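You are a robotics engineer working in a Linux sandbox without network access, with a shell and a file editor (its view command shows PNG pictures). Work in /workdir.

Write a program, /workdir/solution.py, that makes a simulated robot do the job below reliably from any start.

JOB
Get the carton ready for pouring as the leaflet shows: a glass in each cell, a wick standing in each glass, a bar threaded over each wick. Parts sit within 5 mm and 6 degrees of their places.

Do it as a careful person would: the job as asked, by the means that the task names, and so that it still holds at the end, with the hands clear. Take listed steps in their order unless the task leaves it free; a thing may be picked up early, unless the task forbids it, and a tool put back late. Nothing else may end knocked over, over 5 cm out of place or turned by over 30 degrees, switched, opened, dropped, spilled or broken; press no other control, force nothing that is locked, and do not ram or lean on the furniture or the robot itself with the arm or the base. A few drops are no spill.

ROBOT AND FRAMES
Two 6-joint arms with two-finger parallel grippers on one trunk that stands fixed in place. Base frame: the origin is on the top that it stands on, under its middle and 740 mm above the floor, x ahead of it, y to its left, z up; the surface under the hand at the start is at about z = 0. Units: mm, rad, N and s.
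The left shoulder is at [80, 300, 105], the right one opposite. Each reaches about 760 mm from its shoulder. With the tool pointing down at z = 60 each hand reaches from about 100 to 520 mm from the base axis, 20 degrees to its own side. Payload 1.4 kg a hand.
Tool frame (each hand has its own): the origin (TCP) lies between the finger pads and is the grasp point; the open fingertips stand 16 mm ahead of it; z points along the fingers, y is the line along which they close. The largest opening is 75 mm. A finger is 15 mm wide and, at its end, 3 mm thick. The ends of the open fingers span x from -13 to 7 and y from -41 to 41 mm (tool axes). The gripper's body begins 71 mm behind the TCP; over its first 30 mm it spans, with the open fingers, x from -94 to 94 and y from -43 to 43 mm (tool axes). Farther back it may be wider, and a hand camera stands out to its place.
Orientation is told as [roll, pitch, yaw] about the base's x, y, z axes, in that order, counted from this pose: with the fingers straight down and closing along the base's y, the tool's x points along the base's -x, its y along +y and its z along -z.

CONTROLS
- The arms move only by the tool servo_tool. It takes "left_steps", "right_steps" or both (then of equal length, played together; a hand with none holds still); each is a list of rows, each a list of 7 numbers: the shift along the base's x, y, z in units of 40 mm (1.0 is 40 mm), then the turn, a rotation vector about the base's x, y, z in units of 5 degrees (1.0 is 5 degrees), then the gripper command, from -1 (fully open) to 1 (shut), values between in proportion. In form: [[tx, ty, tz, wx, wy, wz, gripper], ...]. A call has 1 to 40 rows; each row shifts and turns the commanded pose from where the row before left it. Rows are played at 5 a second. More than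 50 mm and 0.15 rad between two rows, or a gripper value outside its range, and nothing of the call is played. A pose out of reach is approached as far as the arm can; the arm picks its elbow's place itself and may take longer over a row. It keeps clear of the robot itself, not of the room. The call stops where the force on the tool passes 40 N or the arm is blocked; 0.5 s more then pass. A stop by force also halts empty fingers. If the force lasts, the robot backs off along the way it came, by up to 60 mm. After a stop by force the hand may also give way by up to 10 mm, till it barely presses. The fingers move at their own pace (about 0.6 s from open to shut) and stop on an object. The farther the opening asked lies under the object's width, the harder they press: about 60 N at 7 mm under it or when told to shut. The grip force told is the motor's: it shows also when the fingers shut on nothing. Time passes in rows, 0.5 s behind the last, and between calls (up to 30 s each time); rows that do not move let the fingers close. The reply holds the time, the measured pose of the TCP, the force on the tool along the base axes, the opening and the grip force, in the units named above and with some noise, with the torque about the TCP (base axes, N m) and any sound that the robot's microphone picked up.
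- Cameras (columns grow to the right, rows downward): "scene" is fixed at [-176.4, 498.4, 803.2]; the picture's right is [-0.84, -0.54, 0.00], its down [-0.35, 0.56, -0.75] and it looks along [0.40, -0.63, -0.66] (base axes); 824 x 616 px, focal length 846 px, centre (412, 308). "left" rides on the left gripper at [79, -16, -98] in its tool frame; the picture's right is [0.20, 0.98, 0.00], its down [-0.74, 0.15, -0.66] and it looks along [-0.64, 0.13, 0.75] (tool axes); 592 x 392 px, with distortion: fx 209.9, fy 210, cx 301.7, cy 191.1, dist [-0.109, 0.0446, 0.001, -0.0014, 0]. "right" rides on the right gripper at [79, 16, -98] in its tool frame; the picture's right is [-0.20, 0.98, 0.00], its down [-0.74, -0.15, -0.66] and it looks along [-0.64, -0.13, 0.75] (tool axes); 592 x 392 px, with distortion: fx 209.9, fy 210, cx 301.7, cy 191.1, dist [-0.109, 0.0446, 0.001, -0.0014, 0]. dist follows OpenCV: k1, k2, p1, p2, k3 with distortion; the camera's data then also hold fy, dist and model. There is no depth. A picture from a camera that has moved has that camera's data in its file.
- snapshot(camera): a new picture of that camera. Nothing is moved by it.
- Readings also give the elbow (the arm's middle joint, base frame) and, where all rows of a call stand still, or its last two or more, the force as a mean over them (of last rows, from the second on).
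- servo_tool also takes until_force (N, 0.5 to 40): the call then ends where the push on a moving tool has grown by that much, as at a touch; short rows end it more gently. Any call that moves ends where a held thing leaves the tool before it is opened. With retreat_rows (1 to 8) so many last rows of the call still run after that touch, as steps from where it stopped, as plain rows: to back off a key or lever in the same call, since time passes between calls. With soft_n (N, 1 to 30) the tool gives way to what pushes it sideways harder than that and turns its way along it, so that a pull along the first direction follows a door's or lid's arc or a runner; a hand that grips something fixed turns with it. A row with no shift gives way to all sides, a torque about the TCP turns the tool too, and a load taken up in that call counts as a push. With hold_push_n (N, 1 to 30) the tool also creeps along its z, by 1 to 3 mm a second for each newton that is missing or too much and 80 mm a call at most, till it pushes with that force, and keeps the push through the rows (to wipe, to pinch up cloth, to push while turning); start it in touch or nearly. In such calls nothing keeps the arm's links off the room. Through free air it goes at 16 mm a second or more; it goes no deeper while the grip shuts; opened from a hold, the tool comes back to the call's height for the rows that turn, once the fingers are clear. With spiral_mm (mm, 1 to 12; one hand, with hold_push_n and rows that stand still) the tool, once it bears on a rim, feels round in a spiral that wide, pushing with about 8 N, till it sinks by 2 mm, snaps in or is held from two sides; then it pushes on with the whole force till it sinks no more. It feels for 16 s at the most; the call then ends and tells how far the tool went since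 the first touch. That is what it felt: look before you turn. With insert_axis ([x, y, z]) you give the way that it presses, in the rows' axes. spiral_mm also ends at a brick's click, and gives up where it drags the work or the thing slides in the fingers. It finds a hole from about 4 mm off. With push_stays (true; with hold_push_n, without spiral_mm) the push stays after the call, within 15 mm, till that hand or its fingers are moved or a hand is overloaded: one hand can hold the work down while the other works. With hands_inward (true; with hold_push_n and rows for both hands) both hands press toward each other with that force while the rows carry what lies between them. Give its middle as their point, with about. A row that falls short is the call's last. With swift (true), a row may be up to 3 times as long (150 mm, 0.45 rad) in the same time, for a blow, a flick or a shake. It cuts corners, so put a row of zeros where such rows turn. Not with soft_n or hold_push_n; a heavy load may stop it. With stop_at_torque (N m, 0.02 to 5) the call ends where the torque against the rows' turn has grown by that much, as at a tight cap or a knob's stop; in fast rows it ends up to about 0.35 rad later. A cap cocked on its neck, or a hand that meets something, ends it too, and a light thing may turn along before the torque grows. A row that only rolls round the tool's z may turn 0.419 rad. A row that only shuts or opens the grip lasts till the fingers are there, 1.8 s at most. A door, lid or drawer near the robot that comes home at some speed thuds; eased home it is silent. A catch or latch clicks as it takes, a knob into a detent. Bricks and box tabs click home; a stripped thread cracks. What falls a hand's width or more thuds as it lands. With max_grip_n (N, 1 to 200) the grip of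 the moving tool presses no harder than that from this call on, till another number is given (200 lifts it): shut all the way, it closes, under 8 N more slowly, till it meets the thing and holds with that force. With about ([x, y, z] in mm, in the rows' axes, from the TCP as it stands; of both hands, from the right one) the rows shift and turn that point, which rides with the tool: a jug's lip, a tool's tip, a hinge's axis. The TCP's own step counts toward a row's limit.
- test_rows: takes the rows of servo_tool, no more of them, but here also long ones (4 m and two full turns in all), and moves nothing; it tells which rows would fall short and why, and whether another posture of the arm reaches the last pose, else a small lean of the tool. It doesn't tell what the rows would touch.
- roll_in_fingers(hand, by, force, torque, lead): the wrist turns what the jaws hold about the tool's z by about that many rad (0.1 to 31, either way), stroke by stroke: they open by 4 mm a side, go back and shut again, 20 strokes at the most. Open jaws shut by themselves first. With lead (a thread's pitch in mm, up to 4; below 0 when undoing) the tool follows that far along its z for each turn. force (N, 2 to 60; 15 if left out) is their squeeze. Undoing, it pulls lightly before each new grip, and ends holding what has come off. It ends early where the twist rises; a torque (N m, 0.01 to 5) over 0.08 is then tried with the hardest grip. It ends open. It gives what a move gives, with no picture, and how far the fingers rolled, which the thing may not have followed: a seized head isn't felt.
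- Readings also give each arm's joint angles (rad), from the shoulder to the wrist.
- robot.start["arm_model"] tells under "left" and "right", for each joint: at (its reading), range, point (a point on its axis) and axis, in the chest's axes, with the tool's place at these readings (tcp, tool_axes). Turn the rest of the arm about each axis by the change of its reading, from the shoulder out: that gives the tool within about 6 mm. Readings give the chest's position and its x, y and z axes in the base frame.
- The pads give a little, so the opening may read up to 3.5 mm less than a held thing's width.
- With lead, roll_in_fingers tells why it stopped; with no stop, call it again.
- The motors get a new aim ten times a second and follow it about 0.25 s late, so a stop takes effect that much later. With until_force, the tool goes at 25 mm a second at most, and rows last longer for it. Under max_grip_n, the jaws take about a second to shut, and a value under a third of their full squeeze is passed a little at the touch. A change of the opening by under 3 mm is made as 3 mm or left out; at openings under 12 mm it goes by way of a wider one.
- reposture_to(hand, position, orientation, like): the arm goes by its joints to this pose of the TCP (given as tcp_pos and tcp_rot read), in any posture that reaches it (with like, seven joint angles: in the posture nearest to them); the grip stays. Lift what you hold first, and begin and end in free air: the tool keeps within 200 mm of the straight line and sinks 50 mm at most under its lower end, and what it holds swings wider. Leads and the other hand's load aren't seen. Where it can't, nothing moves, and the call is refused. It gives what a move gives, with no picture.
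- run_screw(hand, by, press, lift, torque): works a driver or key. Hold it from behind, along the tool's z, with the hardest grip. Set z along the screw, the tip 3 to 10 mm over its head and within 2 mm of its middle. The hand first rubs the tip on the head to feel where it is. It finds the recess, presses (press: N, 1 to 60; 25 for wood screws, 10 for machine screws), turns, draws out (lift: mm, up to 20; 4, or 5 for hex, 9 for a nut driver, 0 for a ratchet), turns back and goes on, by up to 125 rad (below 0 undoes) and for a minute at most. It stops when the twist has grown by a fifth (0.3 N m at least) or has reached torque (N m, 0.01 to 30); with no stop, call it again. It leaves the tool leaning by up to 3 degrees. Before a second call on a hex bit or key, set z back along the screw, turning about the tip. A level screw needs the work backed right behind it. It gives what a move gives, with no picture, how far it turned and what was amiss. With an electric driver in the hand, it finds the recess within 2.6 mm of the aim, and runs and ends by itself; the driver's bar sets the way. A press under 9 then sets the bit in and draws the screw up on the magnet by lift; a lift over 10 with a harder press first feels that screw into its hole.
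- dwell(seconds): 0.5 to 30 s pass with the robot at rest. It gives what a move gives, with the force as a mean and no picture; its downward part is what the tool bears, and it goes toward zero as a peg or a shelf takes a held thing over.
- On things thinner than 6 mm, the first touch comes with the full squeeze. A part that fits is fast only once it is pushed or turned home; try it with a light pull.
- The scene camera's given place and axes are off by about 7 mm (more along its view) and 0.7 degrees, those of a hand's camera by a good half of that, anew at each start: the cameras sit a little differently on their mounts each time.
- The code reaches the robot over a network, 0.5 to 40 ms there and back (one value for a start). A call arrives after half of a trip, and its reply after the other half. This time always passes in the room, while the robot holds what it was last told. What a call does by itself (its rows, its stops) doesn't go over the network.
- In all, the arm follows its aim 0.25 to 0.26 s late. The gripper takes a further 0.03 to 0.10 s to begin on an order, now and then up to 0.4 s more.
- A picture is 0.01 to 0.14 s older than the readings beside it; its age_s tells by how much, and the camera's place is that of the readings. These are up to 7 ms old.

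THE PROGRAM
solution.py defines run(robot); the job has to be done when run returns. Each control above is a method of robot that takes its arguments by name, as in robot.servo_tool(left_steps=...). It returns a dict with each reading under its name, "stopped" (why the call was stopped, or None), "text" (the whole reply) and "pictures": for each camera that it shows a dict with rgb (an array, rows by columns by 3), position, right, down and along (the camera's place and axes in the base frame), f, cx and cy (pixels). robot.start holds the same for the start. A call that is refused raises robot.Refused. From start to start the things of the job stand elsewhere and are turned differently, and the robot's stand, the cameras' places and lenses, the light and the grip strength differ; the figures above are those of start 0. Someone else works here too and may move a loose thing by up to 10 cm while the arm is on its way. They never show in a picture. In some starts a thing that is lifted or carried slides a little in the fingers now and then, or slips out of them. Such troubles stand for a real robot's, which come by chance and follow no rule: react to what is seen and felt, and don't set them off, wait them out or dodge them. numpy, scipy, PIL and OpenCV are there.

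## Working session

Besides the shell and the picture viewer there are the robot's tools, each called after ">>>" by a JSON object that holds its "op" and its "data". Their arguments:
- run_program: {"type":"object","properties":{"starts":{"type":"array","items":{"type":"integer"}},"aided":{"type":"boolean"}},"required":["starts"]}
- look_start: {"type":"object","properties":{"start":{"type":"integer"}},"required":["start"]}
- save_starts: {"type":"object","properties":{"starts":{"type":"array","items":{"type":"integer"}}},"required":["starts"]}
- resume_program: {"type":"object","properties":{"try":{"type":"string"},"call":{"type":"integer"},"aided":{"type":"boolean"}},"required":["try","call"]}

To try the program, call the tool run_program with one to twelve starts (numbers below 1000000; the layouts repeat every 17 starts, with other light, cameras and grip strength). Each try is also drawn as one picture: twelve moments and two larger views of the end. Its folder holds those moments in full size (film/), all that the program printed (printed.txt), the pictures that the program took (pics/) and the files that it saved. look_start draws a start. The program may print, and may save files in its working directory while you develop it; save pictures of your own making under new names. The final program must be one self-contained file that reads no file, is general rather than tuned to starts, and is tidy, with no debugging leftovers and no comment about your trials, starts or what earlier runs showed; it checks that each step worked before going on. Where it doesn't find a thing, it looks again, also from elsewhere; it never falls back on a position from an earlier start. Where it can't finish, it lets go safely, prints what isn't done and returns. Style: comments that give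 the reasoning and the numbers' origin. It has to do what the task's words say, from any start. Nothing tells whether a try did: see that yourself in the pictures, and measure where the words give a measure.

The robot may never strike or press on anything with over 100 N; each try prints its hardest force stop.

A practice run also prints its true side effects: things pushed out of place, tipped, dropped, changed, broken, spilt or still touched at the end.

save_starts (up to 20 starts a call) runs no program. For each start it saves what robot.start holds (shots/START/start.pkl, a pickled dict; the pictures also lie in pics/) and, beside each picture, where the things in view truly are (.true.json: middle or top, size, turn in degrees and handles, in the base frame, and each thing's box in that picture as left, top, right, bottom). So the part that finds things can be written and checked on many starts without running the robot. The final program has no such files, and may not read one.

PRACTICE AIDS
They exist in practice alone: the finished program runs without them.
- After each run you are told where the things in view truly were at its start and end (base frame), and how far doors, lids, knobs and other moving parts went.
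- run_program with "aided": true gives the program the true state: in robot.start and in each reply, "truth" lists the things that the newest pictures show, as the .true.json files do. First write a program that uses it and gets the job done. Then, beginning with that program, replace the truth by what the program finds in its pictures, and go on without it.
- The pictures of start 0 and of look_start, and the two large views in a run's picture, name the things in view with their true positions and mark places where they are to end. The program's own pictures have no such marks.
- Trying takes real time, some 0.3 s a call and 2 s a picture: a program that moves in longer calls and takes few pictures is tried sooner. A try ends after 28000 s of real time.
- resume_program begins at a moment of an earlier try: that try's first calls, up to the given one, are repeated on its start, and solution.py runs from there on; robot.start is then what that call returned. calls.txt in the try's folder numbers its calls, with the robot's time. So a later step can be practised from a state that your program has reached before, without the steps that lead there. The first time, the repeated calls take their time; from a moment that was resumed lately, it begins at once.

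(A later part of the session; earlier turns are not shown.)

```bash
cd /workdir; cat src/40_arm.py
```

```text
# ------------------------------------------------------------------------------------------------
# The arms
# ------------------------------------------------------------------------------------------------

JOINTS = [0, 1, 3, 4, 5, 6]                 # the third of the seven readings is no joint
WIDEST = 75.0
TOOL_DOWN = np.diag([-1.0, 1.0, -1.0])

# A finger is a triangular plate, triangulated from its own camera at several openings.  By the
# tool's z: the x of its back edge, and its thickness at its front edge, which is at x = 7.2.
FINGER_Z = [-60, -49, -37, -22.5, -14, -4.5, 4, 10, 15.7]
FINGER_BACK = [-85, -70, -56, -40, -32, -23.3, -15.3, -10, -5]
FINGER_THICKNESS = [25, 20.4, 15.5, 9.6, 6.6, 4.7, 3.3, 2.5, 2]
FINGER_FRONT = 7.2


def finger_points(gap, side, spacing=7.0, top=-60):
    points = []
    for z in np.arange(FINGER_Z[-1], top - 1, -spacing):
        back, thickness = np.interp(z, FINGER_Z, FINGER_BACK), np.interp(z, FINGER_Z, FINGER_THICKNESS)
        across = np.linspace(back, FINGER_FRONT, 2 + int((FINGER_FRONT - back) / (2 * spacing)))
        points.append(grid(across, side * (gap / 2 + np.array([0, thickness])), [z]))
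    return np.concatenate(points)


def finger_edges(gap):
    """The fingers' outline as their camera sees it: front outer edge, back inner edge and tip."""
    parts = []
    for side in (-1, 1):
        z = np.arange(-46, 11, 2.0)
        outer = np.stack([FINGER_FRONT + 0 * z, side * (gap / 2 + np.interp(z, FINGER_Z, FINGER_THICKNESS)), z], 1)
        z = np.arange(-15, 11, 1.2)
        inner = np.stack([np.interp(z, FINGER_Z, FINGER_BACK), side * (gap / 2 + np.interp(z, [-17, 4], [1.4, 0.4])), z], 1)
        tip = grid([5.2], side * (gap / 2 + np.linspace(0.9, 1.3, 6)), [15.2])
        parts += [Edges(outer, np.gradient(outer, axis=0), side * Y, "light"),
                  Edges(inner, np.gradient(inner, axis=0), -side * Y, "light"), Edges(tip, Y, X + Z, "light")]
    return Edges.join(parts)


# The error model of an arm: (name, expected values, standard deviations), as found by fitting it
# to some hundred located pictures.
#   base     step of the whole arm, on top of the scene camera's idea of it
#   zero     offsets of the joints' readings
#   mount    step of the camera on the hand, in tool axes
#   sag      give of the joints per N m of weight
#   lean     play of the joints that the weight takes up
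#   play     play of the joints that a change of direction takes up
ERRORS = [("base", [0, 0, -1, 0, -0.014, 0], [22, 18, 4, 0.006, 0.007, 0.025]),
          ("zero", [0] * 6, [0.01, 0.008, 0.02, 0.05, 0.025, 0.03]),
          ("mount", [0] * 6, [3.5, 3.5, 3.5, 0.006, 0.006, 0.006]),
          ("sag", [0, 0.0008, 0.001, 0.009, 0.01, 0], [1e-5, 0.0004, 0.002, 0.004, 0.004, 1e-5]),
          ("lean", [0, 0, 0, 0.004, 0.001, 0], [1e-5, 0.001, 1e-5, 0.005, 0.002, 1e-5]),
          ("play", [0.0027, 0.001, 0.001, 0.0013, 0.0023, 0.005], [0.001, 0.0007, 0.001, 0.001, 0.0015, 0.005])]
EXPECTED_ERRORS = np.concatenate([row[1] for row in ERRORS])
ERROR_DEVIATIONS = np.concatenate([row[2] for row in ERRORS])
# What that model leaves unexplained in each joint.
JOINT_SCATTER = np.array([1.0, 0.7, 0.7, 1.0, 1.5, 2.5]) * 1e-3
# Rough masses (kg) of the links from the upper arm on; the fitted sag sets their scale.
LINK_MASSES = np.array([0.7, 1.0, 0.5, 0.4, 0.7])
# How far the command must lead each joint before it slides, and how far off it then comes to rest.
FRICTION = np.array([5.5, 16, 13, 11.5, 9, 9]) * 1e-3
LANDING_SCATTER = 2.5e-3


class Linkage:
    """Where an arm's tool truly is at given joint readings, learnt from located pictures."""

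    def __init__(self, start, side, base):
        model = start["arm_model"][side]
        chest = frame_of(place=start["chest position"])
        self.zero_at = np.array(model["at"])[JOINTS]
        self.limits = np.array(model["range"])[JOINTS].T
        self.points = carried(chest, np.array(model["point"])[JOINTS])
        self.axes = unit(np.array(model["axis"])[JOINTS])
        self.tool = chest @ axes_frame(model["tool_axes"], model["tcp"])
        picture = start["pictures"][side]
        camera = axes_frame([picture[name] for name in ("right", "down", "along")], picture["position"])
        self.given_mount = inverse(self.tool) @ camera
        self.given_base = base
        self.errors = EXPECTED_ERRORS.copy()
        self.doubt = np.diag(ERROR_DEVIATIONS ** 2)
        self.fixes = []
        self.mount_fix = None

    @property
    def base(self):
        """The robot's base in the board's frame, as this arm has it."""
        foot = frame_of(place=self.points[0])
        return self.given_base @ stepped(foot, self.errors[:6]) @ inverse(foot)

    @property
    def mount(self):
        return stepped(self.given_mount, self.errors[12:18])

    @property
    def play(self):
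        return np.maximum(self.errors[30:], 1e-3)

    def chain(self, joints, base=np.eye(4)):
        """The tool's frame, and a point and the axis of each joint, for a faultless arm."""
        angles = joints - self.zero_at
        rotations = turn(angles[..., None] * self.axes)
        links = frame_of(rotations, self.points - np.einsum("...jab,jb->...ja", rotations, self.points))
        frame, points, axes = np.broadcast_to(base, angles.shape[:-1] + (4, 4)), [], []
        for j in range(6):
            points.append(frame[..., :3, :3] @ self.points[j] + frame[..., :3, 3])
            axes.append(frame[..., :3, :3] @ self.axes[j])
            frame = frame @ links[..., j, :, :]
        return frame @ self.tool, np.stack(points, -2), np.stack(axes, -2)

    def joint_terms(self, joints, slack):
        """What sag, lean and play are multiplied with; slack is -1 to 1, by the way last turned."""
        tool, points, axes = self.chain(joints)
        hand = carried(tool, np.array([[-40.0, 0, -85]]))
        centres = np.concatenate([(points[..., 1:5, :] + points[..., 2:, :]) / 2, hand], -2)
        # Joint j bears the links from its own on.
        weights = np.triu(np.ones((6, 5)), -1) * LINK_MASSES * 9.81e-3
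        lever = weights @ centres - weights.sum(1)[:, None] * points
        torque = (np.cross(lever, -Z) * axes).sum(-1)
        return torque, np.tanh(torque / 0.03), -slack + 0 * torque

    def true_chain(self, joints, slack=0):
        zero, sag, lean, play = self.errors[6:12], *self.errors[18:].reshape(3, 6)
        torque, side, lag = self.joint_terms(joints, slack)
        return self.chain(joints + zero + sag * torque + lean * side + play * lag, self.base)

    @staticmethod
    def effects(points, axes, place):
        """The step at `place` per rad of each joint, as columns."""
        return np.swapaxes(np.concatenate([np.cross(axes, place[..., None, :] - points), axes], -1), -1, -2)

    def camera(self, joints, slack):
        """The camera's frame, its step per unit of each error, and the covariance of the rest."""
        tool, points, axes = self.true_chain(joints, slack)
        frame = tool @ self.mount
        effects = self.effects(points, axes, frame[..., :3, 3])
        whole = np.zeros(effects.shape)
        whole[..., :3, :3] = whole[..., 3:, 3:] = self.given_base[:3, :3]
        lever = frame[..., None, :3, 3] - points[..., :1, :]
        whole[..., :3, 3:] = np.swapaxes(np.cross(self.given_base[:3, :3].T, lever), -1, -2)
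        mount = np.zeros(effects.shape)
        mount[..., :3, :3] = mount[..., 3:, 3:] = tool[..., :3, :3]
        terms = [effects * term[..., None, :] for term in self.joint_terms(joints, slack)]
        rest = (effects * JOINT_SCATTER ** 2) @ np.swapaxes(effects, -1, -2) + spread_of(0.25, 0.0007)
        return frame, np.concatenate([whole, effects, mount] + terms, -1), rest

    def learn(self):
        """Fits the error model to all fixes; one that disagrees with the rest loses its weight."""
        if not self.fixes:
            return
        joints, slack, seen, information = map(np.array, zip(*self.fixes))
        for _ in range(3):
            frames, effects, rest = self.camera(joints, slack)
            weights = information - information @ np.linalg.solve(information + np.linalg.inv(rest), information)
            misses = step_between(frames, seen)
            squares = np.einsum("ni,nij,nj->n", misses, weights, misses)
            weights /= 1 + squares[:, None, None] / (3 * max(np.median(squares), 6))
            normal = np.diag(ERROR_DEVIATIONS ** -2) + np.einsum("nia,nib->ab", effects, weights @ effects)
            pull = ((EXPECTED_ERRORS - self.errors) / ERROR_DEVIATIONS ** 2
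                    + np.einsum("nia,nij,nj->a", effects, weights, misses))
            if self.mount_fix:
                mount, weight = self.mount_fix
                normal[12:18, 12:18] += weight
                pull[12:18] += weight @ step_between(self.mount, mount)
            self.doubt = np.linalg.inv(normal)
            self.errors = self.errors + self.doubt @ pull

    def solve(self, frames, seed=None):
        """Joint readings that bring the tool to these frames, and how far (rad) they stay from the
        joints' ends; that is negative where a frame is out of reach."""
        if seed is None:
            # Elbow up, hand down, and the arm turned toward the frame.
            way = (inverse(self.base) @ frames)[..., :3, 3] - self.points[0]
            seed = np.zeros(frames.shape[:-2] + (6,)) + [0, 0.3, 1.6, 0.9, np.pi / 2, 0]
            seed[..., 0] = np.arctan2(way[..., 1], way[..., 0]) * np.sign(self.axes[0, 2])
        joints = seed + np.zeros(frames.shape[:-2] + (6,))
        scale = np.array([1, 1, 1, 200, 200, 200])     # a rad weighs as much as 200 mm
        for _ in range(20):
            tool, points, axes = self.true_chain(joints)
            miss = step_between(tool, frames) * scale
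            if np.abs(miss).max() < 0.02:
                break
            effects = self.effects(points, axes, tool[..., :3, 3]) * scale[:, None]
            back = np.swapaxes(effects, -1, -2)
            step = np.linalg.solve(back @ effects + 100 * np.eye(6), back @ miss[..., None])[..., 0]
            step /= np.maximum(np.abs(step).max(-1, keepdims=True) / 0.5, 1)
            joints = np.clip(joints + step, *self.limits)
        return joints, np.where(length(miss) < 0.5, self.room(joints), -1.0)

    def room(self, joints):
        """How far (rad) the joints are from their ends.

        The true stops lie 0.035 rad beyond the told range, less the reading's offset.  The arm is
        straight at an elbow reading of 0.3; near that, a few mm of error in its reach make the
        elbow and wrist truly stand far from where they are read.
        """
        low, high = self.limits + [[-0.035], [0.035]] - self.errors[6:12]
        room = np.minimum(joints - np.maximum(low, self.limits[0]), np.minimum(high, self.limits[1]) - joints)
        bend = np.maximum(joints[..., 2] - 0.3, 0.01)
        return np.min([room.min(-1), bend - 0.28, high[3] - joints[..., 3] - 0.03 / bend], 0)


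class Arm:
    """One arm with its gripper and camera: its state, and moves that allow for its friction."""

    def __init__(self, robot, side, base):
        self.robot, self.side = robot, side
        self.linkage = Linkage(robot.start, side, base)
        self.joints, self.slack = self.linkage.zero_at.copy(), np.zeros(6)
        self.read(robot.start)
        self.aim = self.linkage.chain(self.joints)[0]       # the pose last commanded
        self.lead = np.array([-FRICTION, FRICTION])         # for turning down, and up
        self.grip = -1.0
        self.held = None                                    # the part in the fingers,
        self.hold = None                                    # its frame in the tool's,
        self.anchor = None                                  # and that frame's prior (with covariance)
        self.grey = (70, 70, 70)
        self.last_fix = None
        self.lens = View(robot.start["pictures"][side], np.eye(4))
        self.cover_hand(self.lens, inverse(self.linkage.mount), WIDEST)

    def read(self, reply):
        """Takes the joints from a reply; they are rounded to 0.1 degrees, the TCP is finer."""
        joints = np.array(reply[self.side + "_joint angles"])[JOINTS]
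        told = frame_of(Rotation.from_euler("xyz", reply[self.side + "_tcp_rot"]).as_matrix() @ TOOL_DOWN,
                        reply[self.side + "_tcp_pos"])
        tool, points, axes = self.linkage.chain(joints)
        weight = 6e-4 / np.array([0.1] * 3 + [8e-4] * 3)
        effects = self.linkage.effects(points, axes, tool[:3, 3]) * weight[:, None]
        joints += np.linalg.solve(effects.T @ effects + np.eye(6), effects.T @ (step_between(tool, told) * weight))
        self.slack = np.clip(self.slack + (joints - self.joints) / self.linkage.play, -1, 1)
        self.joints, self.gap = joints, reply[self.side + "_finger_gap"]

    def correction(self, place):
        """What the last picture showed beyond the error model; it holds near where it was taken."""
        if self.last_fix is None:
            return np.eye(4)
        modelled, seen = self.last_fix
        trust = np.exp(-(length(place - modelled[:3, 3]) / 120) ** 2)
        return stepped(modelled, trust * step_between(modelled, seen)) @ inverse(modelled)

    @property
    def tool(self):
        frame = self.linkage.true_chain(self.joints, self.slack)[0]
        return self.correction(frame[:3, 3]) @ frame

    def solve(self, frames):
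        """Like Linkage.solve, for frames near the present one."""
        place = frames.reshape(-1, 4, 4)[-1, :3, 3]
        return self.linkage.solve(inverse(self.correction(place)) @ frames, self.joints)

    def send(self, rows, **options):
        try:
            reply = self.robot.servo_tool(**{self.side + "_steps": rows}, **options)
        except self.robot.Refused as refusal:
            raise Trouble(f"the {self.side} arm refused to move: {refusal}") from None
        self.read(reply)
        if reply["stopped"]:
            # After a stop the controller commands the measured pose.
            self.aim = self.linkage.chain(self.joints)[0]
            raise Trouble(f"the {self.side} arm {reply['stopped']}")

    def play_rows(self, commands):
        """Plays these joint commands, one a row; rows too long for the controller are split."""
        rows, aims = [], [self.aim]
        for frame in self.linkage.chain(np.array(commands))[0]:
            step = step_between(aims[-1], frame)
            parts = int(max(length(step[:3]) / 48, length(step[3:]) / 0.145)) + 1
            row = np.concatenate([step[:3] / 40, np.degrees(step[3:]) / 5]) / parts
            rows += [row.tolist() + [self.grip]] * parts
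            aims += list(stepped(aims[-1], np.outer(np.arange(1, parts + 1) / parts, step)))
        for first in range(0, len(rows), 40):
            self.send(rows[first:first + 40])
            self.aim = aims[min(first + 40, len(rows))]

    def follow(self, path, pace):
        """Goes through these joint readings at about `pace` mm a row.

        A joint sticks until its command leads it by its friction.  So each joint that has to turn
        gets that lead at once, and loses it again at the end, so that it does not creep on.
        """
        knots = np.vstack([self.joints, path])
        tools = self.linkage.chain(knots)[0]
        spans = np.maximum(length(np.diff(tools[:, :3, 3], axis=0)), 250 * np.abs(np.diff(knots, axis=0)).max(1))
        marks = np.concatenate([[0], np.cumsum(spans + 1e-6)])
        # Half speed in the first and last row eases the start and the stop.
        speeds = np.ones(int(marks[-1] / pace) + 2)
        speeds[[0, -1]] = 0.5
        times = np.concatenate([[0], np.cumsum(speeds)]) / speeds.sum() * marks[-1]
        wanted = np.stack([np.interp(times, marks, column) for column in knots.T], 1)
        ways = np.sign(np.diff(wanted, axis=0)) * (np.ptp(wanted, axis=0) > 1e-3)
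        ways = np.vstack([ways[:1], ways, ways[-1:], 0 * ways[-1:]])
        wanted = np.vstack([wanted, wanted[-1], wanted[-1]])
        self.play_rows(wanted + self.lead.mean(0) + ways * np.diff(self.lead, axis=0) / 2)
        # The friction changes with the posture; what each joint fell short tells how.
        for j in np.flatnonzero(ways[-2]):
            self.lead[int(ways[-2, j] > 0), j] += 0.3 * np.clip(wanted[-1, j] - self.joints[j], -0.012, 0.012)

    def glide(self, goal, pace=6):
        """Moves the tool to a frame near by, along a straight line."""
        start = self.tool
        step = step_between(start, goal)
        shares = np.linspace(0, 1, 2 + int(length(step[:3]) / 10))[1:]
        path, room = self.solve(stepped(start, np.outer(shares, step)))
        if room.min() < 0:
            raise Trouble(f"the {self.side} arm cannot reach there")
        self.follow(path, pace)

    def miss(self, goal, limits, point):
        """The step from a point of the tool to where it is in the goal frame, in multiples of the
        limits (level, in height, and in angle), and the largest of the three."""
        at = frame_of(place=point)
        miss = step_between(self.tool @ at, goal @ at) / np.repeat(limits, [2, 1, 3])
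        return miss, max(length(miss[:2]), abs(miss[2]), length(miss[3:]))

    def settle(self, goal, limits, point=np.zeros(3)):
        """Brings a point of the tool to where it is in the goal frame, within the limits if it can.

        Every joint that moves comes to rest a little off, so each try turns only those that help
        more than that.
        """
        if self.miss(goal, (5, 5, 0.08), point)[1] > 1:
            self.glide(goal)
        scale = 1 / np.repeat(limits, [2, 1, 3])
        for _ in range(6):
            miss, worst = self.miss(goal, limits, point)
            if worst < 1:
                return
            at, (_, points, axes) = self.tool @ frame_of(place=point), self.linkage.true_chain(self.joints, self.slack)
            effects = self.linkage.effects(points, axes, at[:3, 3]) * scale[:, None]
            choices = []
            for moving in list(itertools.product((False, True), repeat=6))[1:]:
                chosen, step = effects[:, list(moving)], np.zeros(6)
                step[list(moving)] = np.linalg.lstsq(chosen, miss, rcond=None)[0]
                cost = length(miss - effects @ step) ** 2 + (chosen ** 2).sum() * (0.5 * LANDING_SCATTER) ** 2
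                choices.append((cost, step))
            step = min(choices, key=lambda choice: choice[0])[1]
            # A joint that reverses has to cross its play before the link follows.
            step += (np.sign(step) - self.slack) * self.linkage.play * (step != 0)
            self.follow([self.joints + step], 4)

    def lower(self, height, point):
        """Brings a point of the tool to this height by the shoulder alone.

        The other joints stay stuck, and near the shoulder's height its arc is all but plumb, so
        this is the truest way down that the arm has.
        """
        place, (_, points, axes) = carried(self.tool, point[None])[0], self.linkage.true_chain(self.joints)
        rise = self.linkage.effects(points, axes, place)[2, 1]
        self.follow([self.joints + np.eye(6)[1] * (height - place[2]) / rise], 3)

    def open_to(self, gap, **options):
        """Works the fingers, and waits till they have come to rest."""
        grip = float(np.clip(1 - 2 * gap / WIDEST, -1, 1))
        if grip != self.grip:
            self.grip = grip
            for _ in range(4):
                before = self.gap
                self.send([[0] * 6 + [grip]], **options)
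                if min(abs(self.gap - before), abs(self.gap - gap)) < 0.6:
                    break

    def body(self, joints, gap):
        """Balls (centres and radii) that enclose the hand, wrist and forearm at these readings."""
        tool, points, _ = self.linkage.true_chain(joints)
        camera = self.linkage.mount[:3, 3]
        fingers = np.concatenate([finger_points(gap, side) for side in (-1, 1)])
        # The slide under the fingers is 100 x 125 mm when open; the camera is a 20 mm cube on a rod.
        slide = grid(np.linspace(-82, -4, 5), np.linspace(-1, 1, 6) * max(38, gap / 2 + 14), [-70, -90])
        rod = np.linspace(camera + [6, 0, -7], [-15, 0, -135], 6)
        motor = grid([-44], [0], [-120, -150, -180])
        forearm = points[..., 3:4, :] + np.linspace(0, 1, 6)[:, None] * (points[..., 2:3, :] - points[..., 3:4, :])
        centres = [carried(tool, np.concatenate([fingers, slide, rod, motor])), points[..., 4:5, :], forearm]
        # All but the fingers are padded by 4 mm.
        radii = np.repeat([0, 17, 22, 13, 40, 42, 46], [len(fingers), len(slide), 1, 5, 3, 1, 6])
        return np.concatenate(centres, -2), radii

    @property
    def shoulder(self):
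        return self.linkage.true_chain(self.joints)[1][1]

    @property
    def column(self):
        """The arm's foot with the shoulder on it."""
        return Solid(self.linkage.base @ frame_of(place=self.linkage.points[0] * [1, 1, 0] + 75 * Z), (75, 52, 52), True)

    @property
    def solids(self):
        """The whole arm, roughly; the fingers come last."""
        tool, points, _ = self.linkage.true_chain(self.joints)
        links = [Solid(frame_of(turn(np.arccos(unit(b - a)[2]) * unit(np.cross(Z, b - a))), (a + b) / 2),
                       (length(b - a) / 2 + 50, 60, 60), True) for a, b in (points[1:3], points[2:4])]
        return [self.column, *links, Solid(tool @ frame_of(place=(0, 0, -130)), (95, 66, 70)),
                Solid(tool @ frame_of(place=(-30, 0, -22)), (50, 60, 38))]

    def raised(self, tools, height, pivots):
        """These frames lifted and tipped as the shoulder alone would, but with the pivots going straight up.

        The wrist cannot bend enough to point straight down above z = 125; this way it need not.
        """
        way = (pivots - self.shoulder) * [1, 1, 0]
        height = np.asarray(height, float)[..., None]
        tipped = turn(np.cross(way, Z) * height / length(way)[..., None] ** 2)
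        return frame_of(tipped, pivots + height * Z) @ frame_of(place=-pivots) @ tools

    def snapshot(self):
        """A new view from this hand, at the frame that the error model expects."""
        picture = self.robot.snapshot(camera=self.side)["pictures"][self.side]
        view = View(picture, self.linkage.camera(self.joints, self.slack)[0])
        view.joints, view.slack, view.gap = self.joints.copy(), self.slack.copy(), self.gap
        return view

    def cover_hand(self, view, tool, gap):
        view.covered[:] = 0
        # Until the fingers have been seen, the camera's 4 mm doubt shifts them by up to 14 px.
        margin = 2 if self.linkage.mount_fix else 14
        for side in (-1, 1):
            for top, bottom in ((-15, 16), (-60, -12)):
                points = finger_points(gap, side, 3.0, top)
                view.cover(carried(tool, points[points[:, 2] < bottom]), margin)
        view.cover(carried(tool, grid([-94, 4], [-66, 66], [-57, -100])), margin)

    def locate(self, view, solids):
        """Locates one of this hand's views on the board, and learns from it; tells if it could."""
        linkage = self.linkage
        view.frame, effects, rest = linkage.camera(view.joints, view.slack)
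        self.cover_hand(view, view.frame @ inverse(linkage.mount), view.gap)
        grey = board_grey(view)
        self.grey = self.grey if grey is None else grey
        view.balance(self.grey)
        fit = locate_camera(view, effects @ linkage.doubt @ effects.T + 2 * rest, solids)
        if fit.good:
            linkage.fixes.append((view.joints, view.slack, fit.unbiased, fit.information))
            linkage.learn()
        view.tool = view.frame @ inverse(linkage.mount)
        self.last_fix = (linkage.true_chain(view.joints, view.slack)[0], view.tool) if fit.good else None
        return fit.good

    def find_fingers(self, views):
        """Measures the camera's place on the hand by the open fingers' outline in these views.

        The fingers are dark and stand still in the picture, so the brightest that each pixel ever
        was shows them against a light ground.
        """
        linkage, view = self.linkage, views[-1]
        kept = view.frame, view.covered, view.channels
        grey = np.max([each.channels["grey"] for each in views], 0)
        view.channels, view.covered = {"light": np.minimum(grey, 1.8) ** 2.2 / 2.2}, 0 * view.covered
        edges = finger_edges(view.gap)
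        dark = cv2.GaussianBlur(np.clip(1.4 - grey, -0.3, 0.3), (0, 0), 1.5)
        spread = np.diag(ERROR_DEVIATIONS[12:18] ** 2)

        def score(steps):
            mounts = inverse(stepped(linkage.given_mount, steps))
            inside, outside = (view.sample(dark, view.pixels(carried(mounts, edges.points + k * unit(edges.high))))
                               for k in (-1.5, 1.5))
            return (inside - outside).sum(1)

        def observe(frame, reach):
            view.frame = frame
            return [view.measure(edges, reach)]

        start = stepped(linkage.given_mount, climb(score, spread))
        fit = Fit(observe, linkage.given_mount, spread, (4, 3, 2, 2), start, camera=True)
        view.frame, view.covered, view.channels = kept
        if fit.share > 0.7:
            linkage.mount_fix = (fit.unbiased, fit.information)
        return fit.share > 0.7
```

```bash
cd /workdir; cat src/50_parts.py
```

```text
# ------------------------------------------------------------------------------------------------
# The loose parts.  A part's frame is at its middle, with z along a glass or wick and x along a bar.
# ------------------------------------------------------------------------------------------------

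def evidence(views, channel, points):
    """The mean of a channel at these points over the views that show them; near views count more."""
    total = weight = 0
    for view in views:
        pixels = view.project(points)
        counts = view.shows(pixels) * np.minimum(view.detail(points) / 0.7, 1) ** 3
        total, weight = total + counts * view.sample(channel, pixels), weight + counts
    return total / (weight + 0.1)


def ground(points):
    """The height of the board or the table under these points."""
    return BOARD_TOP * (np.abs(points[..., :2]) < BOARD.size[:2]).all(-1)


def headings(count, span=2 * np.pi):
    return turn(np.outer(np.arange(count) * span / count, Z))


def grips_on(spins, heights, tilts, pinches):
    """Frames of the tool in a part's frame, and a cost of each.

    The fingers close across the part's z axis at these heights, with the given point of the tool
    on that axis.  They point down that axis but for the tilt (degrees, away from the camera).
    The first of the pinches is the best one.
    """
    options = grid(spins, heights, np.radians(tilts), range(len(pinches)))
    tools = (spun(options[:, 0], np.outer(options[:, 1], Z)) @ frame_of(turn(np.outer(-options[:, 2], Y)) @ TOOL_DOWN)
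             @ frame_of(place=-np.array(pinches, float)[options[:, 3].astype(int)]))
    return tools, 2 * np.abs(options[:, 2] - 0.1) + 4 * options[:, 3]


class Part:
    """What the kinds of parts have in common.  Each kind gives its shape and looks:

    SHAPE    its solids, as (z of the middle, sizes, cone)
    HULL     points on its outside
    FOOT     the point on which it stands
    TWINS    the turns after which it looks the same
    MARKS    (channel, points, weight): how it looks, for a search; the first points are its core
    RESTS    (turns, height of the middle): how it can lie on a level surface, the right way first
    STEP     the spacing of the search's grid
    APART    how near the middles of two of them can be
    SHARE    how much of its outline has to be found; a wrong place yields up to two thirds of that
    ROLL     how unsure its turn about its own axis is (the rim of a glass has eight petals)

    its place in a cell:

    SEAT     the height of its foot there
    REACH    how far off along x it still counts as taking up the cell
    LIFT     how far above its seat it is clear of the cell and of what stands in it

    and how it is handled:

    OPENING  the fingers' gap for taking it, and RELEASE that for which there is room in a cell
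    GAPS     the least and most that the gap reads while it is held
    FORCE    the grip in N
    SWING    how far it may turn in the fingers, about the tool's axes
    """

    def __init__(self, frame):
        self.frame = frame
        self.spread = self.resting(3, 0.1)          # how well that frame is known
        self.share = self.merit = 0
        self.corrections = 0                        # how often it was set right in its cell
        self.doubtful = False                       # held, but not seen in the fingers

    def __str__(self):
        return type(self).__name__.lower()

    @property
    def place(self):
        return self.frame[:3, 3]

    @property
    def upright(self):
        return tilt_of(self.frame) < 0.6

    @property
    def top(self):
        return carried(self.frame, self.HULL)[:, 2].max()

    @property
    def opening(self):
        return self.OPENING if self.cell is None else self.RELEASE

    def spins(self):
        """The turns about a round part's axis at which the fingers can close level."""
        if self.upright:
            return np.arange(24) * np.pi / 12
        return np.arctan2(self.frame[2, 1], self.frame[2, 0]) + np.array([0, np.pi])

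    @property
    def solids(self):
        return [Solid(self.frame @ frame_of(place=z * Z), *shape) for z, *shape in self.SHAPE]

    @classmethod
    def score(cls, views, frames):
        """How much the views look as if such a part had each of these frames; 1 at best."""
        return np.concatenate([
            sum(weight * evidence(views, channel, carried(chunk, points)).mean(-1) for channel, points, weight in cls.MARKS)
            for chunk in np.array_split(frames, len(frames) // 2000 + 1)])

    @classmethod
    def levels(cls, spots):
        """The height at which a part rests over each of these spots."""
        return np.where((np.abs(spots[:, :2]) < CARTON.size[:2]).all(1), cls.SEAT, ground(spots))

    @classmethod
    def home(cls, cell):
        return np.array([0, cell, cls.SEAT + cls.RESTS[0][1]])

    @property
    def cell(self):
        """The cell (its y) that the part takes up, well placed or not; None if it is elsewhere."""
        cell = min(CELLS, key=lambda y: abs(y - self.place[1]))
        inside = (np.abs(self.place - self.home(cell)) < (self.REACH, 28, 22)).all()
        return cell if inside else None

    @property
    def askew(self):
        return length(turn_vector(self.frame[:3, :3] @ self.TWINS)).min()

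    @property
    def fault(self):
        """How far the part is from its place, in multiples of the 5 mm and 6 degrees allowed."""
        if self.cell is None:
            return np.inf
        return max(length(self.place - self.home(self.cell)) / 5, self.askew / np.radians(6))

    @classmethod
    def likely(cls, views, middles, known):
        """Those of these places that look like such a part and are not taken, the most alike first."""
        core = evidence(views, cls.MARKS[0][0], middles)
        middles = middles[np.argsort(-core)[:(core > 0.4).sum()]]
        for part in known:
            middles = middles[length(middles - part.place) > cls.APART * isinstance(part, cls)]
        return middles

    @classmethod
    def level_frames(cls, views, spots, known):
        """Likely frames of a part that rests on the level surface at one of these spots."""
        return np.concatenate([
            frame_of(turns, cls.likely(views, spots + np.outer(cls.levels(spots) + height, Z), known)[:2000, None]).reshape(-1, 4, 4)
            for turns, height in cls.RESTS])

    @classmethod
    def propped_frames(cls, views, spots, known):
        """Likely frames of a part that lies any way over these spots, bred from random ones."""
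        middles = cls.likely(views, (spots + np.arange(4, 110, cls.STEP)[:, None, None] * Z).reshape(-1, 3), known)
        chance, count = np.random.default_rng(0), min(60000, 20 * len(middles))
        frames = frame_of(turn(chance.normal(size=(count, 3)) * 2), middles[(chance.random(count) ** 3 * len(middles)).astype(int)])
        for size in (8, 6, 4, 3, 2):
            frames = frames[np.argsort(-cls.score(views, frames))]
            # Only the best of each 10 mm cube breeds, so that one false spot does not take over.
            firsts = np.unique(np.round(frames[:, :3, 3] / 10), axis=0, return_index=True)[1]
            parents = np.repeat(frames[np.sort(firsts)[:300]], 50, 0)
            frames = stepped(parents, chance.normal(size=(len(parents), 6)) * chance.random((len(parents), 1))
                             * np.repeat([size, size / 40], 3))
        return frames

    @classmethod
    def search(cls, views, spots, solids, known, count, dropped):
        """Up to `count` parts of this kind besides the known ones; a dropped one may be propped up."""
        found, solids = [], solids + [solid for part in known for solid in part.solids]
        for propped in [False] + [True] * dropped:
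            frames = (cls.propped_frames if propped else cls.level_frames)(views, spots, known)
            scores = cls.score(views, frames)
            for _ in range(8 + 4 * count):
                if scores.max(initial=0) < 0.25:
                    break
                part = cls(frames[np.argmax(scores)])
                alike = frames[:, :3, 2] @ part.frame[:3, 2] > 0.8
                scores[alike & (length(frames[:, :3, 3] - part.place) < 3 * cls.STEP)] = 0
                part.polish(views, part.resting(cls.STEP, 0.15) + propped * spread_of(3, 0.08))
                if (not part.fit(views, part.resting(3, 0.1) + propped * spread_of(3, 0.08), solids)
                        or any(map(part.overlaps, known)) or (propped and not part.borne(views, solids))):
                    continue
                # A free pose can bend to anything, so it has to be clearly the better one.
                part.merit = part.share * cls.score(views, part.frame[None])[0] - 0.1 * propped
                rivals = [other for other in found if part.overlaps(other)]
                if all(part.merit > other.merit for other in rivals):
                    found = [other for other in found if other not in rivals] + [part]
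                scores[length(frames[:, :3, 3] - part.place) < cls.APART] = 0
        return sorted((part for part in found if part.merit > 0.45 * cls.SHARE), key=lambda part: -part.merit)[:count]

    def borne(self, views, solids):
        """Whether a free pose is credible: seen from two places, and touching something but not inside it."""
        points = carried(self.frame, np.concatenate([self.HULL, self.MARKS[0][1]]))
        hard = min(solid.distance(points).min() for solid in [TABLE, BOARD] + solids if solid is not CARTON)
        touch = min(solid.distance(points).min() for solid in [CARTON] + RAILS + STOPS)
        return len(self.best_views(views, solids)) > 1 and hard > -3 and min(hard, touch) < 4

    def overlaps(self, other):
        own, others = (carried(part.frame, part.MARKS[0][1]) for part in (self, other))
        return type(other) is type(self) and (length(own[:, None] - others).min(1) < self.APART / 2 + 2).mean() > 0.3

    def resting(self, shift, spin):
        """The covariance of this part's step if it only slides and turns on what bears it."""
        return spread_of((shift, shift, 0.15), (0.003, 0.003, spin)) + spread_of(0, (0, 0, self.ROLL), self.frame[:3, :3])

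    def polish(self, views, spread):
        near = sorted(views, key=lambda view: -view.detail(self.place) * view.shows(view.project(self.place)))
        self.frame = stepped(self.frame, climb(lambda steps: 150 * self.score(near[:5], stepped(self.frame, steps)),
                                               spread, count=200))

    def outline(self, views, solids, frame, reach):
        return [view.measure(edges.placed(frame), reach, solids) for view in views
                for edges in self.edges(carried(inverse(frame), view.eye[None])[0])]

    def best_views(self, views, solids):
        return sorted((view for view in views if self.shown(view, solids) > 0.3), key=lambda view: -view.detail(self.place))[:6]

    def fit(self, views, spread, solids):
        """Fits the part's outline to those of these views that show it well; tells if it is there."""
        views = self.best_views(views, solids)
        if not views:
            return False
        fit = self.refit(views, solids, spread, (4, 3, 2, 2))
        self.frame, self.spread, self.share = fit.frame, fit.spread + self.resting(0.3, 0.01), fit.share
        return fit.share > self.SHARE and fit.count >= 12

    def refit(self, views, solids, spread, reaches=(2, 2, 2), step=np.zeros(6)):
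        return Fit(lambda frame, reach: self.outline(views, solids, frame, reach), self.frame, spread, reaches,
                   stepped(self.frame, step))

    def track(self, views, slack, solids, blur=0.3):
        """Updates the part from these views, and tells if it is there.

        Either it has stayed as it was, or it has moved by a step with the covariance `slack`.  An
        outline easily snaps to the wrong edges, so a move is sought from many starts, and is
        believed only if it explains clearly more.
        """
        fit, prior, self.moved = self.refit(views, solids, self.spread), self.spread, False
        self.merits = fit.merit, 0
        if fit.merit < 0.75:
            steps = np.random.default_rng(0).multivariate_normal(np.zeros(6), slack, 20, method="eigh")
            best = max((self.refit(views, solids, prior + slack, (6, 4, 2, 2), step) for step in [np.zeros(6), *steps, *-steps]),
                       key=lambda fit: fit.merit)
            self.merits = fit.merit, best.merit
            if best.merit > fit.merit + 0.1:
                fit, prior, self.moved = best, prior + slack, True
        self.share = fit.share
        if fit.share < 0.8 * self.SHARE or fit.count < 10:
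            return False
        # Even a perfect fit is off by `blur` mm.  Along a single line of sight only the part's size
        # tells, which is good to 0.7 % of the distance.
        sight = np.concatenate([0.007 * (self.place - views[0].eye), [0, 0, 0]]) / len(views)
        gain = prior @ np.linalg.inv(prior + fit.scatter + spread_of(blur, 0.006) + np.outer(sight, sight))
        self.frame = stepped(self.frame, gain @ step_between(self.frame, fit.unbiased))
        self.spread = prior - gain @ prior
        return True

    def shown(self, view, solids):
        """What share of the part this view has in plain sight, near enough to tell."""
        points = carried(self.frame, self.MARKS[0][1])
        seen = view.shows(view.project(points)) & (view.detail(points) > 0.44)
        for solid in solids:
            seen &= ~solid.hides(view.eye, points)
        return seen.mean()


def rim_points(angle):
    """The middle of the rim: eight petals, triangulated from some hundred pictures to 0.1 mm."""
    petal = np.abs(np.cos(4 * angle))
    radius = 22.66 + 2.91 * petal
    return np.stack([radius * np.cos(angle), radius * np.sin(angle), 27.5 + 2.8 * petal], -1)


class Glass(Part):
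    SHAPE = [(0, (30, 19.7, 26), True, 3), (-27, (3, 19.7, 20.3), True)]
    HULL = np.concatenate([ring(19.7, -30, 8), ring(23, 0, 8), ring(26, 30, 12)])
    ANGLES = (np.arange(48) + 0.5) * np.pi / 24
    RIM = Edges(rim_points(ANGLES), rim_points(ANGLES + 0.01) - rim_points(ANGLES - 0.01), Z, "blue", ridge=True)
    MARKS = [("glass", np.concatenate([ring(14, 24, 6), ring(10, 0, 3), ring(8, -20, 3)]), 0.5),
             ("rim", RIM.points[::2], 0.8)]
    # On its side a glass lies on its wall, which flares by 6 degrees.
    RESTS = [(headings(3, np.pi / 4), 30), (headings(24) @ turn(np.radians(84) * Y), 21.5)]
    STEP, APART, ROLL, SHARE = 5, 36, 0.3, 0.35
    GAPS, OPENING, RELEASE, FORCE = (40, 56), 75, 64, 25
    REACH = 24
    SWING = (0.04, 0.09, 0.06)
    FOOT, LIFT, SEAT = -30 * Z, 48, CELL_FLOOR
    TWINS = headings(8)

    def edges(self, eye):
        """The rim's bright line; and as that may be faint, the outline of the teal body."""
        near, rim, rise = unit(eye * [1, 1, 0]), self.RIM, unit(eye - 29 * Z)[2]
        # The teal ends 0.6 mm beyond that half of the rim which stands out against the ground.
        outward = np.sign(rise) * unit(np.cross(rim.along, eye - rim.points))
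        brim = Edges(rim.points + 0.6 * outward, rim.along, -outward, "teal", soft=0.6)
        edges = [brim.only(np.sign(rise) * rim.points @ near < -5)] + [rim] * int(rise > 0.1)
        if rise < 0.65:
            # It fades out just inside the bulging wall, 2 mm sooner against wood, and 3 mm over the foot.
            waist = 21.2 if ground(self.place) else 19.2
            side, z = np.cross(Z, near), np.linspace(-22, 22, 8)
            walls = [np.outer(z, Z) + np.outer(waist + 0.14 * z - 0.0012 * z * z, s * side) for s in (-1, 1)]
            parts = [Edges(wall, np.gradient(wall, axis=0), -wall, "teal", soft=2.5) for wall in walls]
            angles = np.linspace(-0.8, 0.8, 5)
            outward = np.sign(eye[2] + 27) * (np.outer(np.cos(angles), near) + np.outer(np.sin(angles), side))
            edges.append(Edges.join(parts + [Edges(16 * outward - 27 * Z, np.cross(Z, outward), Z)]))
        return edges

    def grips(self, slants):
        if self.upright:
            return grips_on(self.spins(), [21], [-15, -5, 5, 15, 25], [(-3, 0, 0)])
        return grips_on(self.spins(), [12, 19], slants, [(-3, 0, 0), (-3, 0, 4)])


class Wick(Part):
    SHAPE = [(-44, (2, 10, 10), True), (0, (46, 1.5, 1.5), True)]
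    HULL = np.concatenate([ring(10, -46, 8), np.outer(np.linspace(-30, 46, 8), Z)])
    ROD = np.outer(np.linspace(-36, 43, 12), Z)
    MARKS = [("wick", ROD, 0.8), ("paper", ring(6, -45, 4), 0.2),
             ("wick", np.concatenate([ring(8, z, 4) for z in (-15, 10, 35)]), -0.4)]
    # On its side a wick rests on the edge of its tab and on its tip.
    RESTS = [(headings(1), 46), (headings(90) @ turn(np.radians(95.5) * Y), 5.7)]
    STEP, APART, ROLL, SHARE = 2.5, 12, 0, 0.62
    GAPS, OPENING, RELEASE, FORCE = (0.6, 4), 36, 26, 12
    REACH = 24
    SWING = (0.01, 0.09, 0.01)
    FOOT, LIFT, SEAT = -46 * Z, 70, CELL_FLOOR + 7
    TWINS = headings(24)

    @property
    def askew(self):
        return tilt_of(self.frame)

    def edges(self, eye):
        side, tab = unit(np.cross(Z, eye) + 1e-9), ring(1, 0, 28)
        flanks = [Edges.line(s * side - 36 * Z, s * side + 46 * Z, -s * side, 5, channel="pale")
                  for s in (-1, 1)]
        tip = Edges(np.outer([-0.2, -0.1, 0.1, 0.2], side) + 46.4 * Z, side, -Z, "pale")
        return [Edges.join(flanks + [tip, Edges(9.75 * tab - 45.05 * Z, np.cross(Z, tab), -tab, "pale")])]

    def grips(self, slants):
        if self.upright:
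            return grips_on(self.spins(), [35], [-5, 5, 15, 25], [(-2, 0, 6)])
        return grips_on(self.spins(), [-20, -5, 10], slants, [(2, 0, 12), (0, 0, 13.5)])


class Bar(Part):
    SHAPE = [(0, (45, 12, 3), False)]
    HULL = grid(np.linspace(-45, 45, 7), [-12, 12], [-3, 3])
    MARKS = [("bar", grid([-38, -24, -10, 10, 24, 38], [-8, 8], [3]), 1),
             ("bar", np.concatenate([grid([-40, -15, 0, 15, 40], [-18, 18], [3]), grid([-51, 51], [-6, 6], [3])]), -0.8)]
    RESTS = [(headings(18, np.pi), 3)]
    STEP, APART, ROLL, SHARE = 4, 20, 0, 0.64
    GAPS, OPENING, RELEASE, FORCE = (20, 27), 46, 31, 18
    REACH = 45
    SWING = (0.02, 0.09, 0.02)
    FOOT, LIFT, SEAT = -3 * Z, 55, CELL_FLOOR + 60
    TWINS = headings(2)
    CORNERS = [(45, -6.5), (45, 6.5), (39.5, 12), (-39.5, 12), (-45, 6.5), (-45, -6.5), (-39.5, -12), (39.5, -12)]
    TOP = Edges.loop(np.column_stack([CORNERS, [3] * 8]), 1, 2.5, trim=1.5, channel="colour")
    HOLE = Edges(ring(3.9, 3, 16), np.cross(Z, ring(1, 0, 16)), ring(1, 0, 16), "light")

    @classmethod
    def levels(cls, spots):
        between = (np.abs(spots[:, 0]) < 114) & (np.abs(spots[:, 1] + 295) < 30)
        return np.where(between, RAIL_TOP, super().levels(spots))

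    def edges(self, eye):
        # Where the side faces the camera, the top's bright face ends at a 0.6 mm bevel.
        facing = ((self.TOP.points - eye) * self.TOP.high).sum(1) / abs(eye[2])
        inset = 0.6 * np.clip(0.3 + facing / 0.4, 0, 1) * (facing > -0.02)
        top = Edges(self.TOP.points + inset[:, None] * self.TOP.high, self.TOP.along, self.TOP.high, "colour")
        # The hole's far wall is as bright as the top.
        lower = Edges(self.TOP.points + 0.3 * self.TOP.high - 5.6 * Z, self.TOP.along, self.TOP.high, "colour")
        return [Edges.join([top, lower.only(facing > 0.3)]), self.HOLE.only(self.HOLE.high @ unit(eye * [1, 1, 0]) > -0.1)]

    def grips(self, slants):
        return grips_on([0, np.pi], [0], [-5, 5, 15, 25], [(-1, 0, 7.5), (0, 0, 13.5)])


KINDS = (Glass, Wick, Bar)


def find_leaflet(views):
    """The leaflet as a solid: a 420 x 297 mm sheet that leans back by 27 degrees, behind the carton."""
    lean = frame_of(turn(np.radians(27) * Y))
    inside, outside = (np.concatenate([grid([0], [-210 - out, 210 + out], np.linspace(15, 120, 8)),
                                       grid([0], np.linspace(-200, 200, 12), [2 - out])]) for out in (-5, 5))

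    def score(frames):
        return sum(sign * evidence(views, "paper", carried(frames @ lean, points)).mean(-1)
                   for sign, points in ((1, inside), (-1, outside)))

    spots = grid(np.arange(150, 280, 4), np.arange(-120, 121, 4), [0])
    frame = frame_of(place=spots[np.argmax(score(frame_of(place=spots)))])
    frame = stepped(frame, climb(lambda steps: 200 * score(stepped(frame, steps)), spread_of((4, 4, 0.01), (1e-4, 1e-4, 0.04))))
    return Solid(frame @ lean @ frame_of(place=(60, 0, 110)), (63, 212, 190))
```

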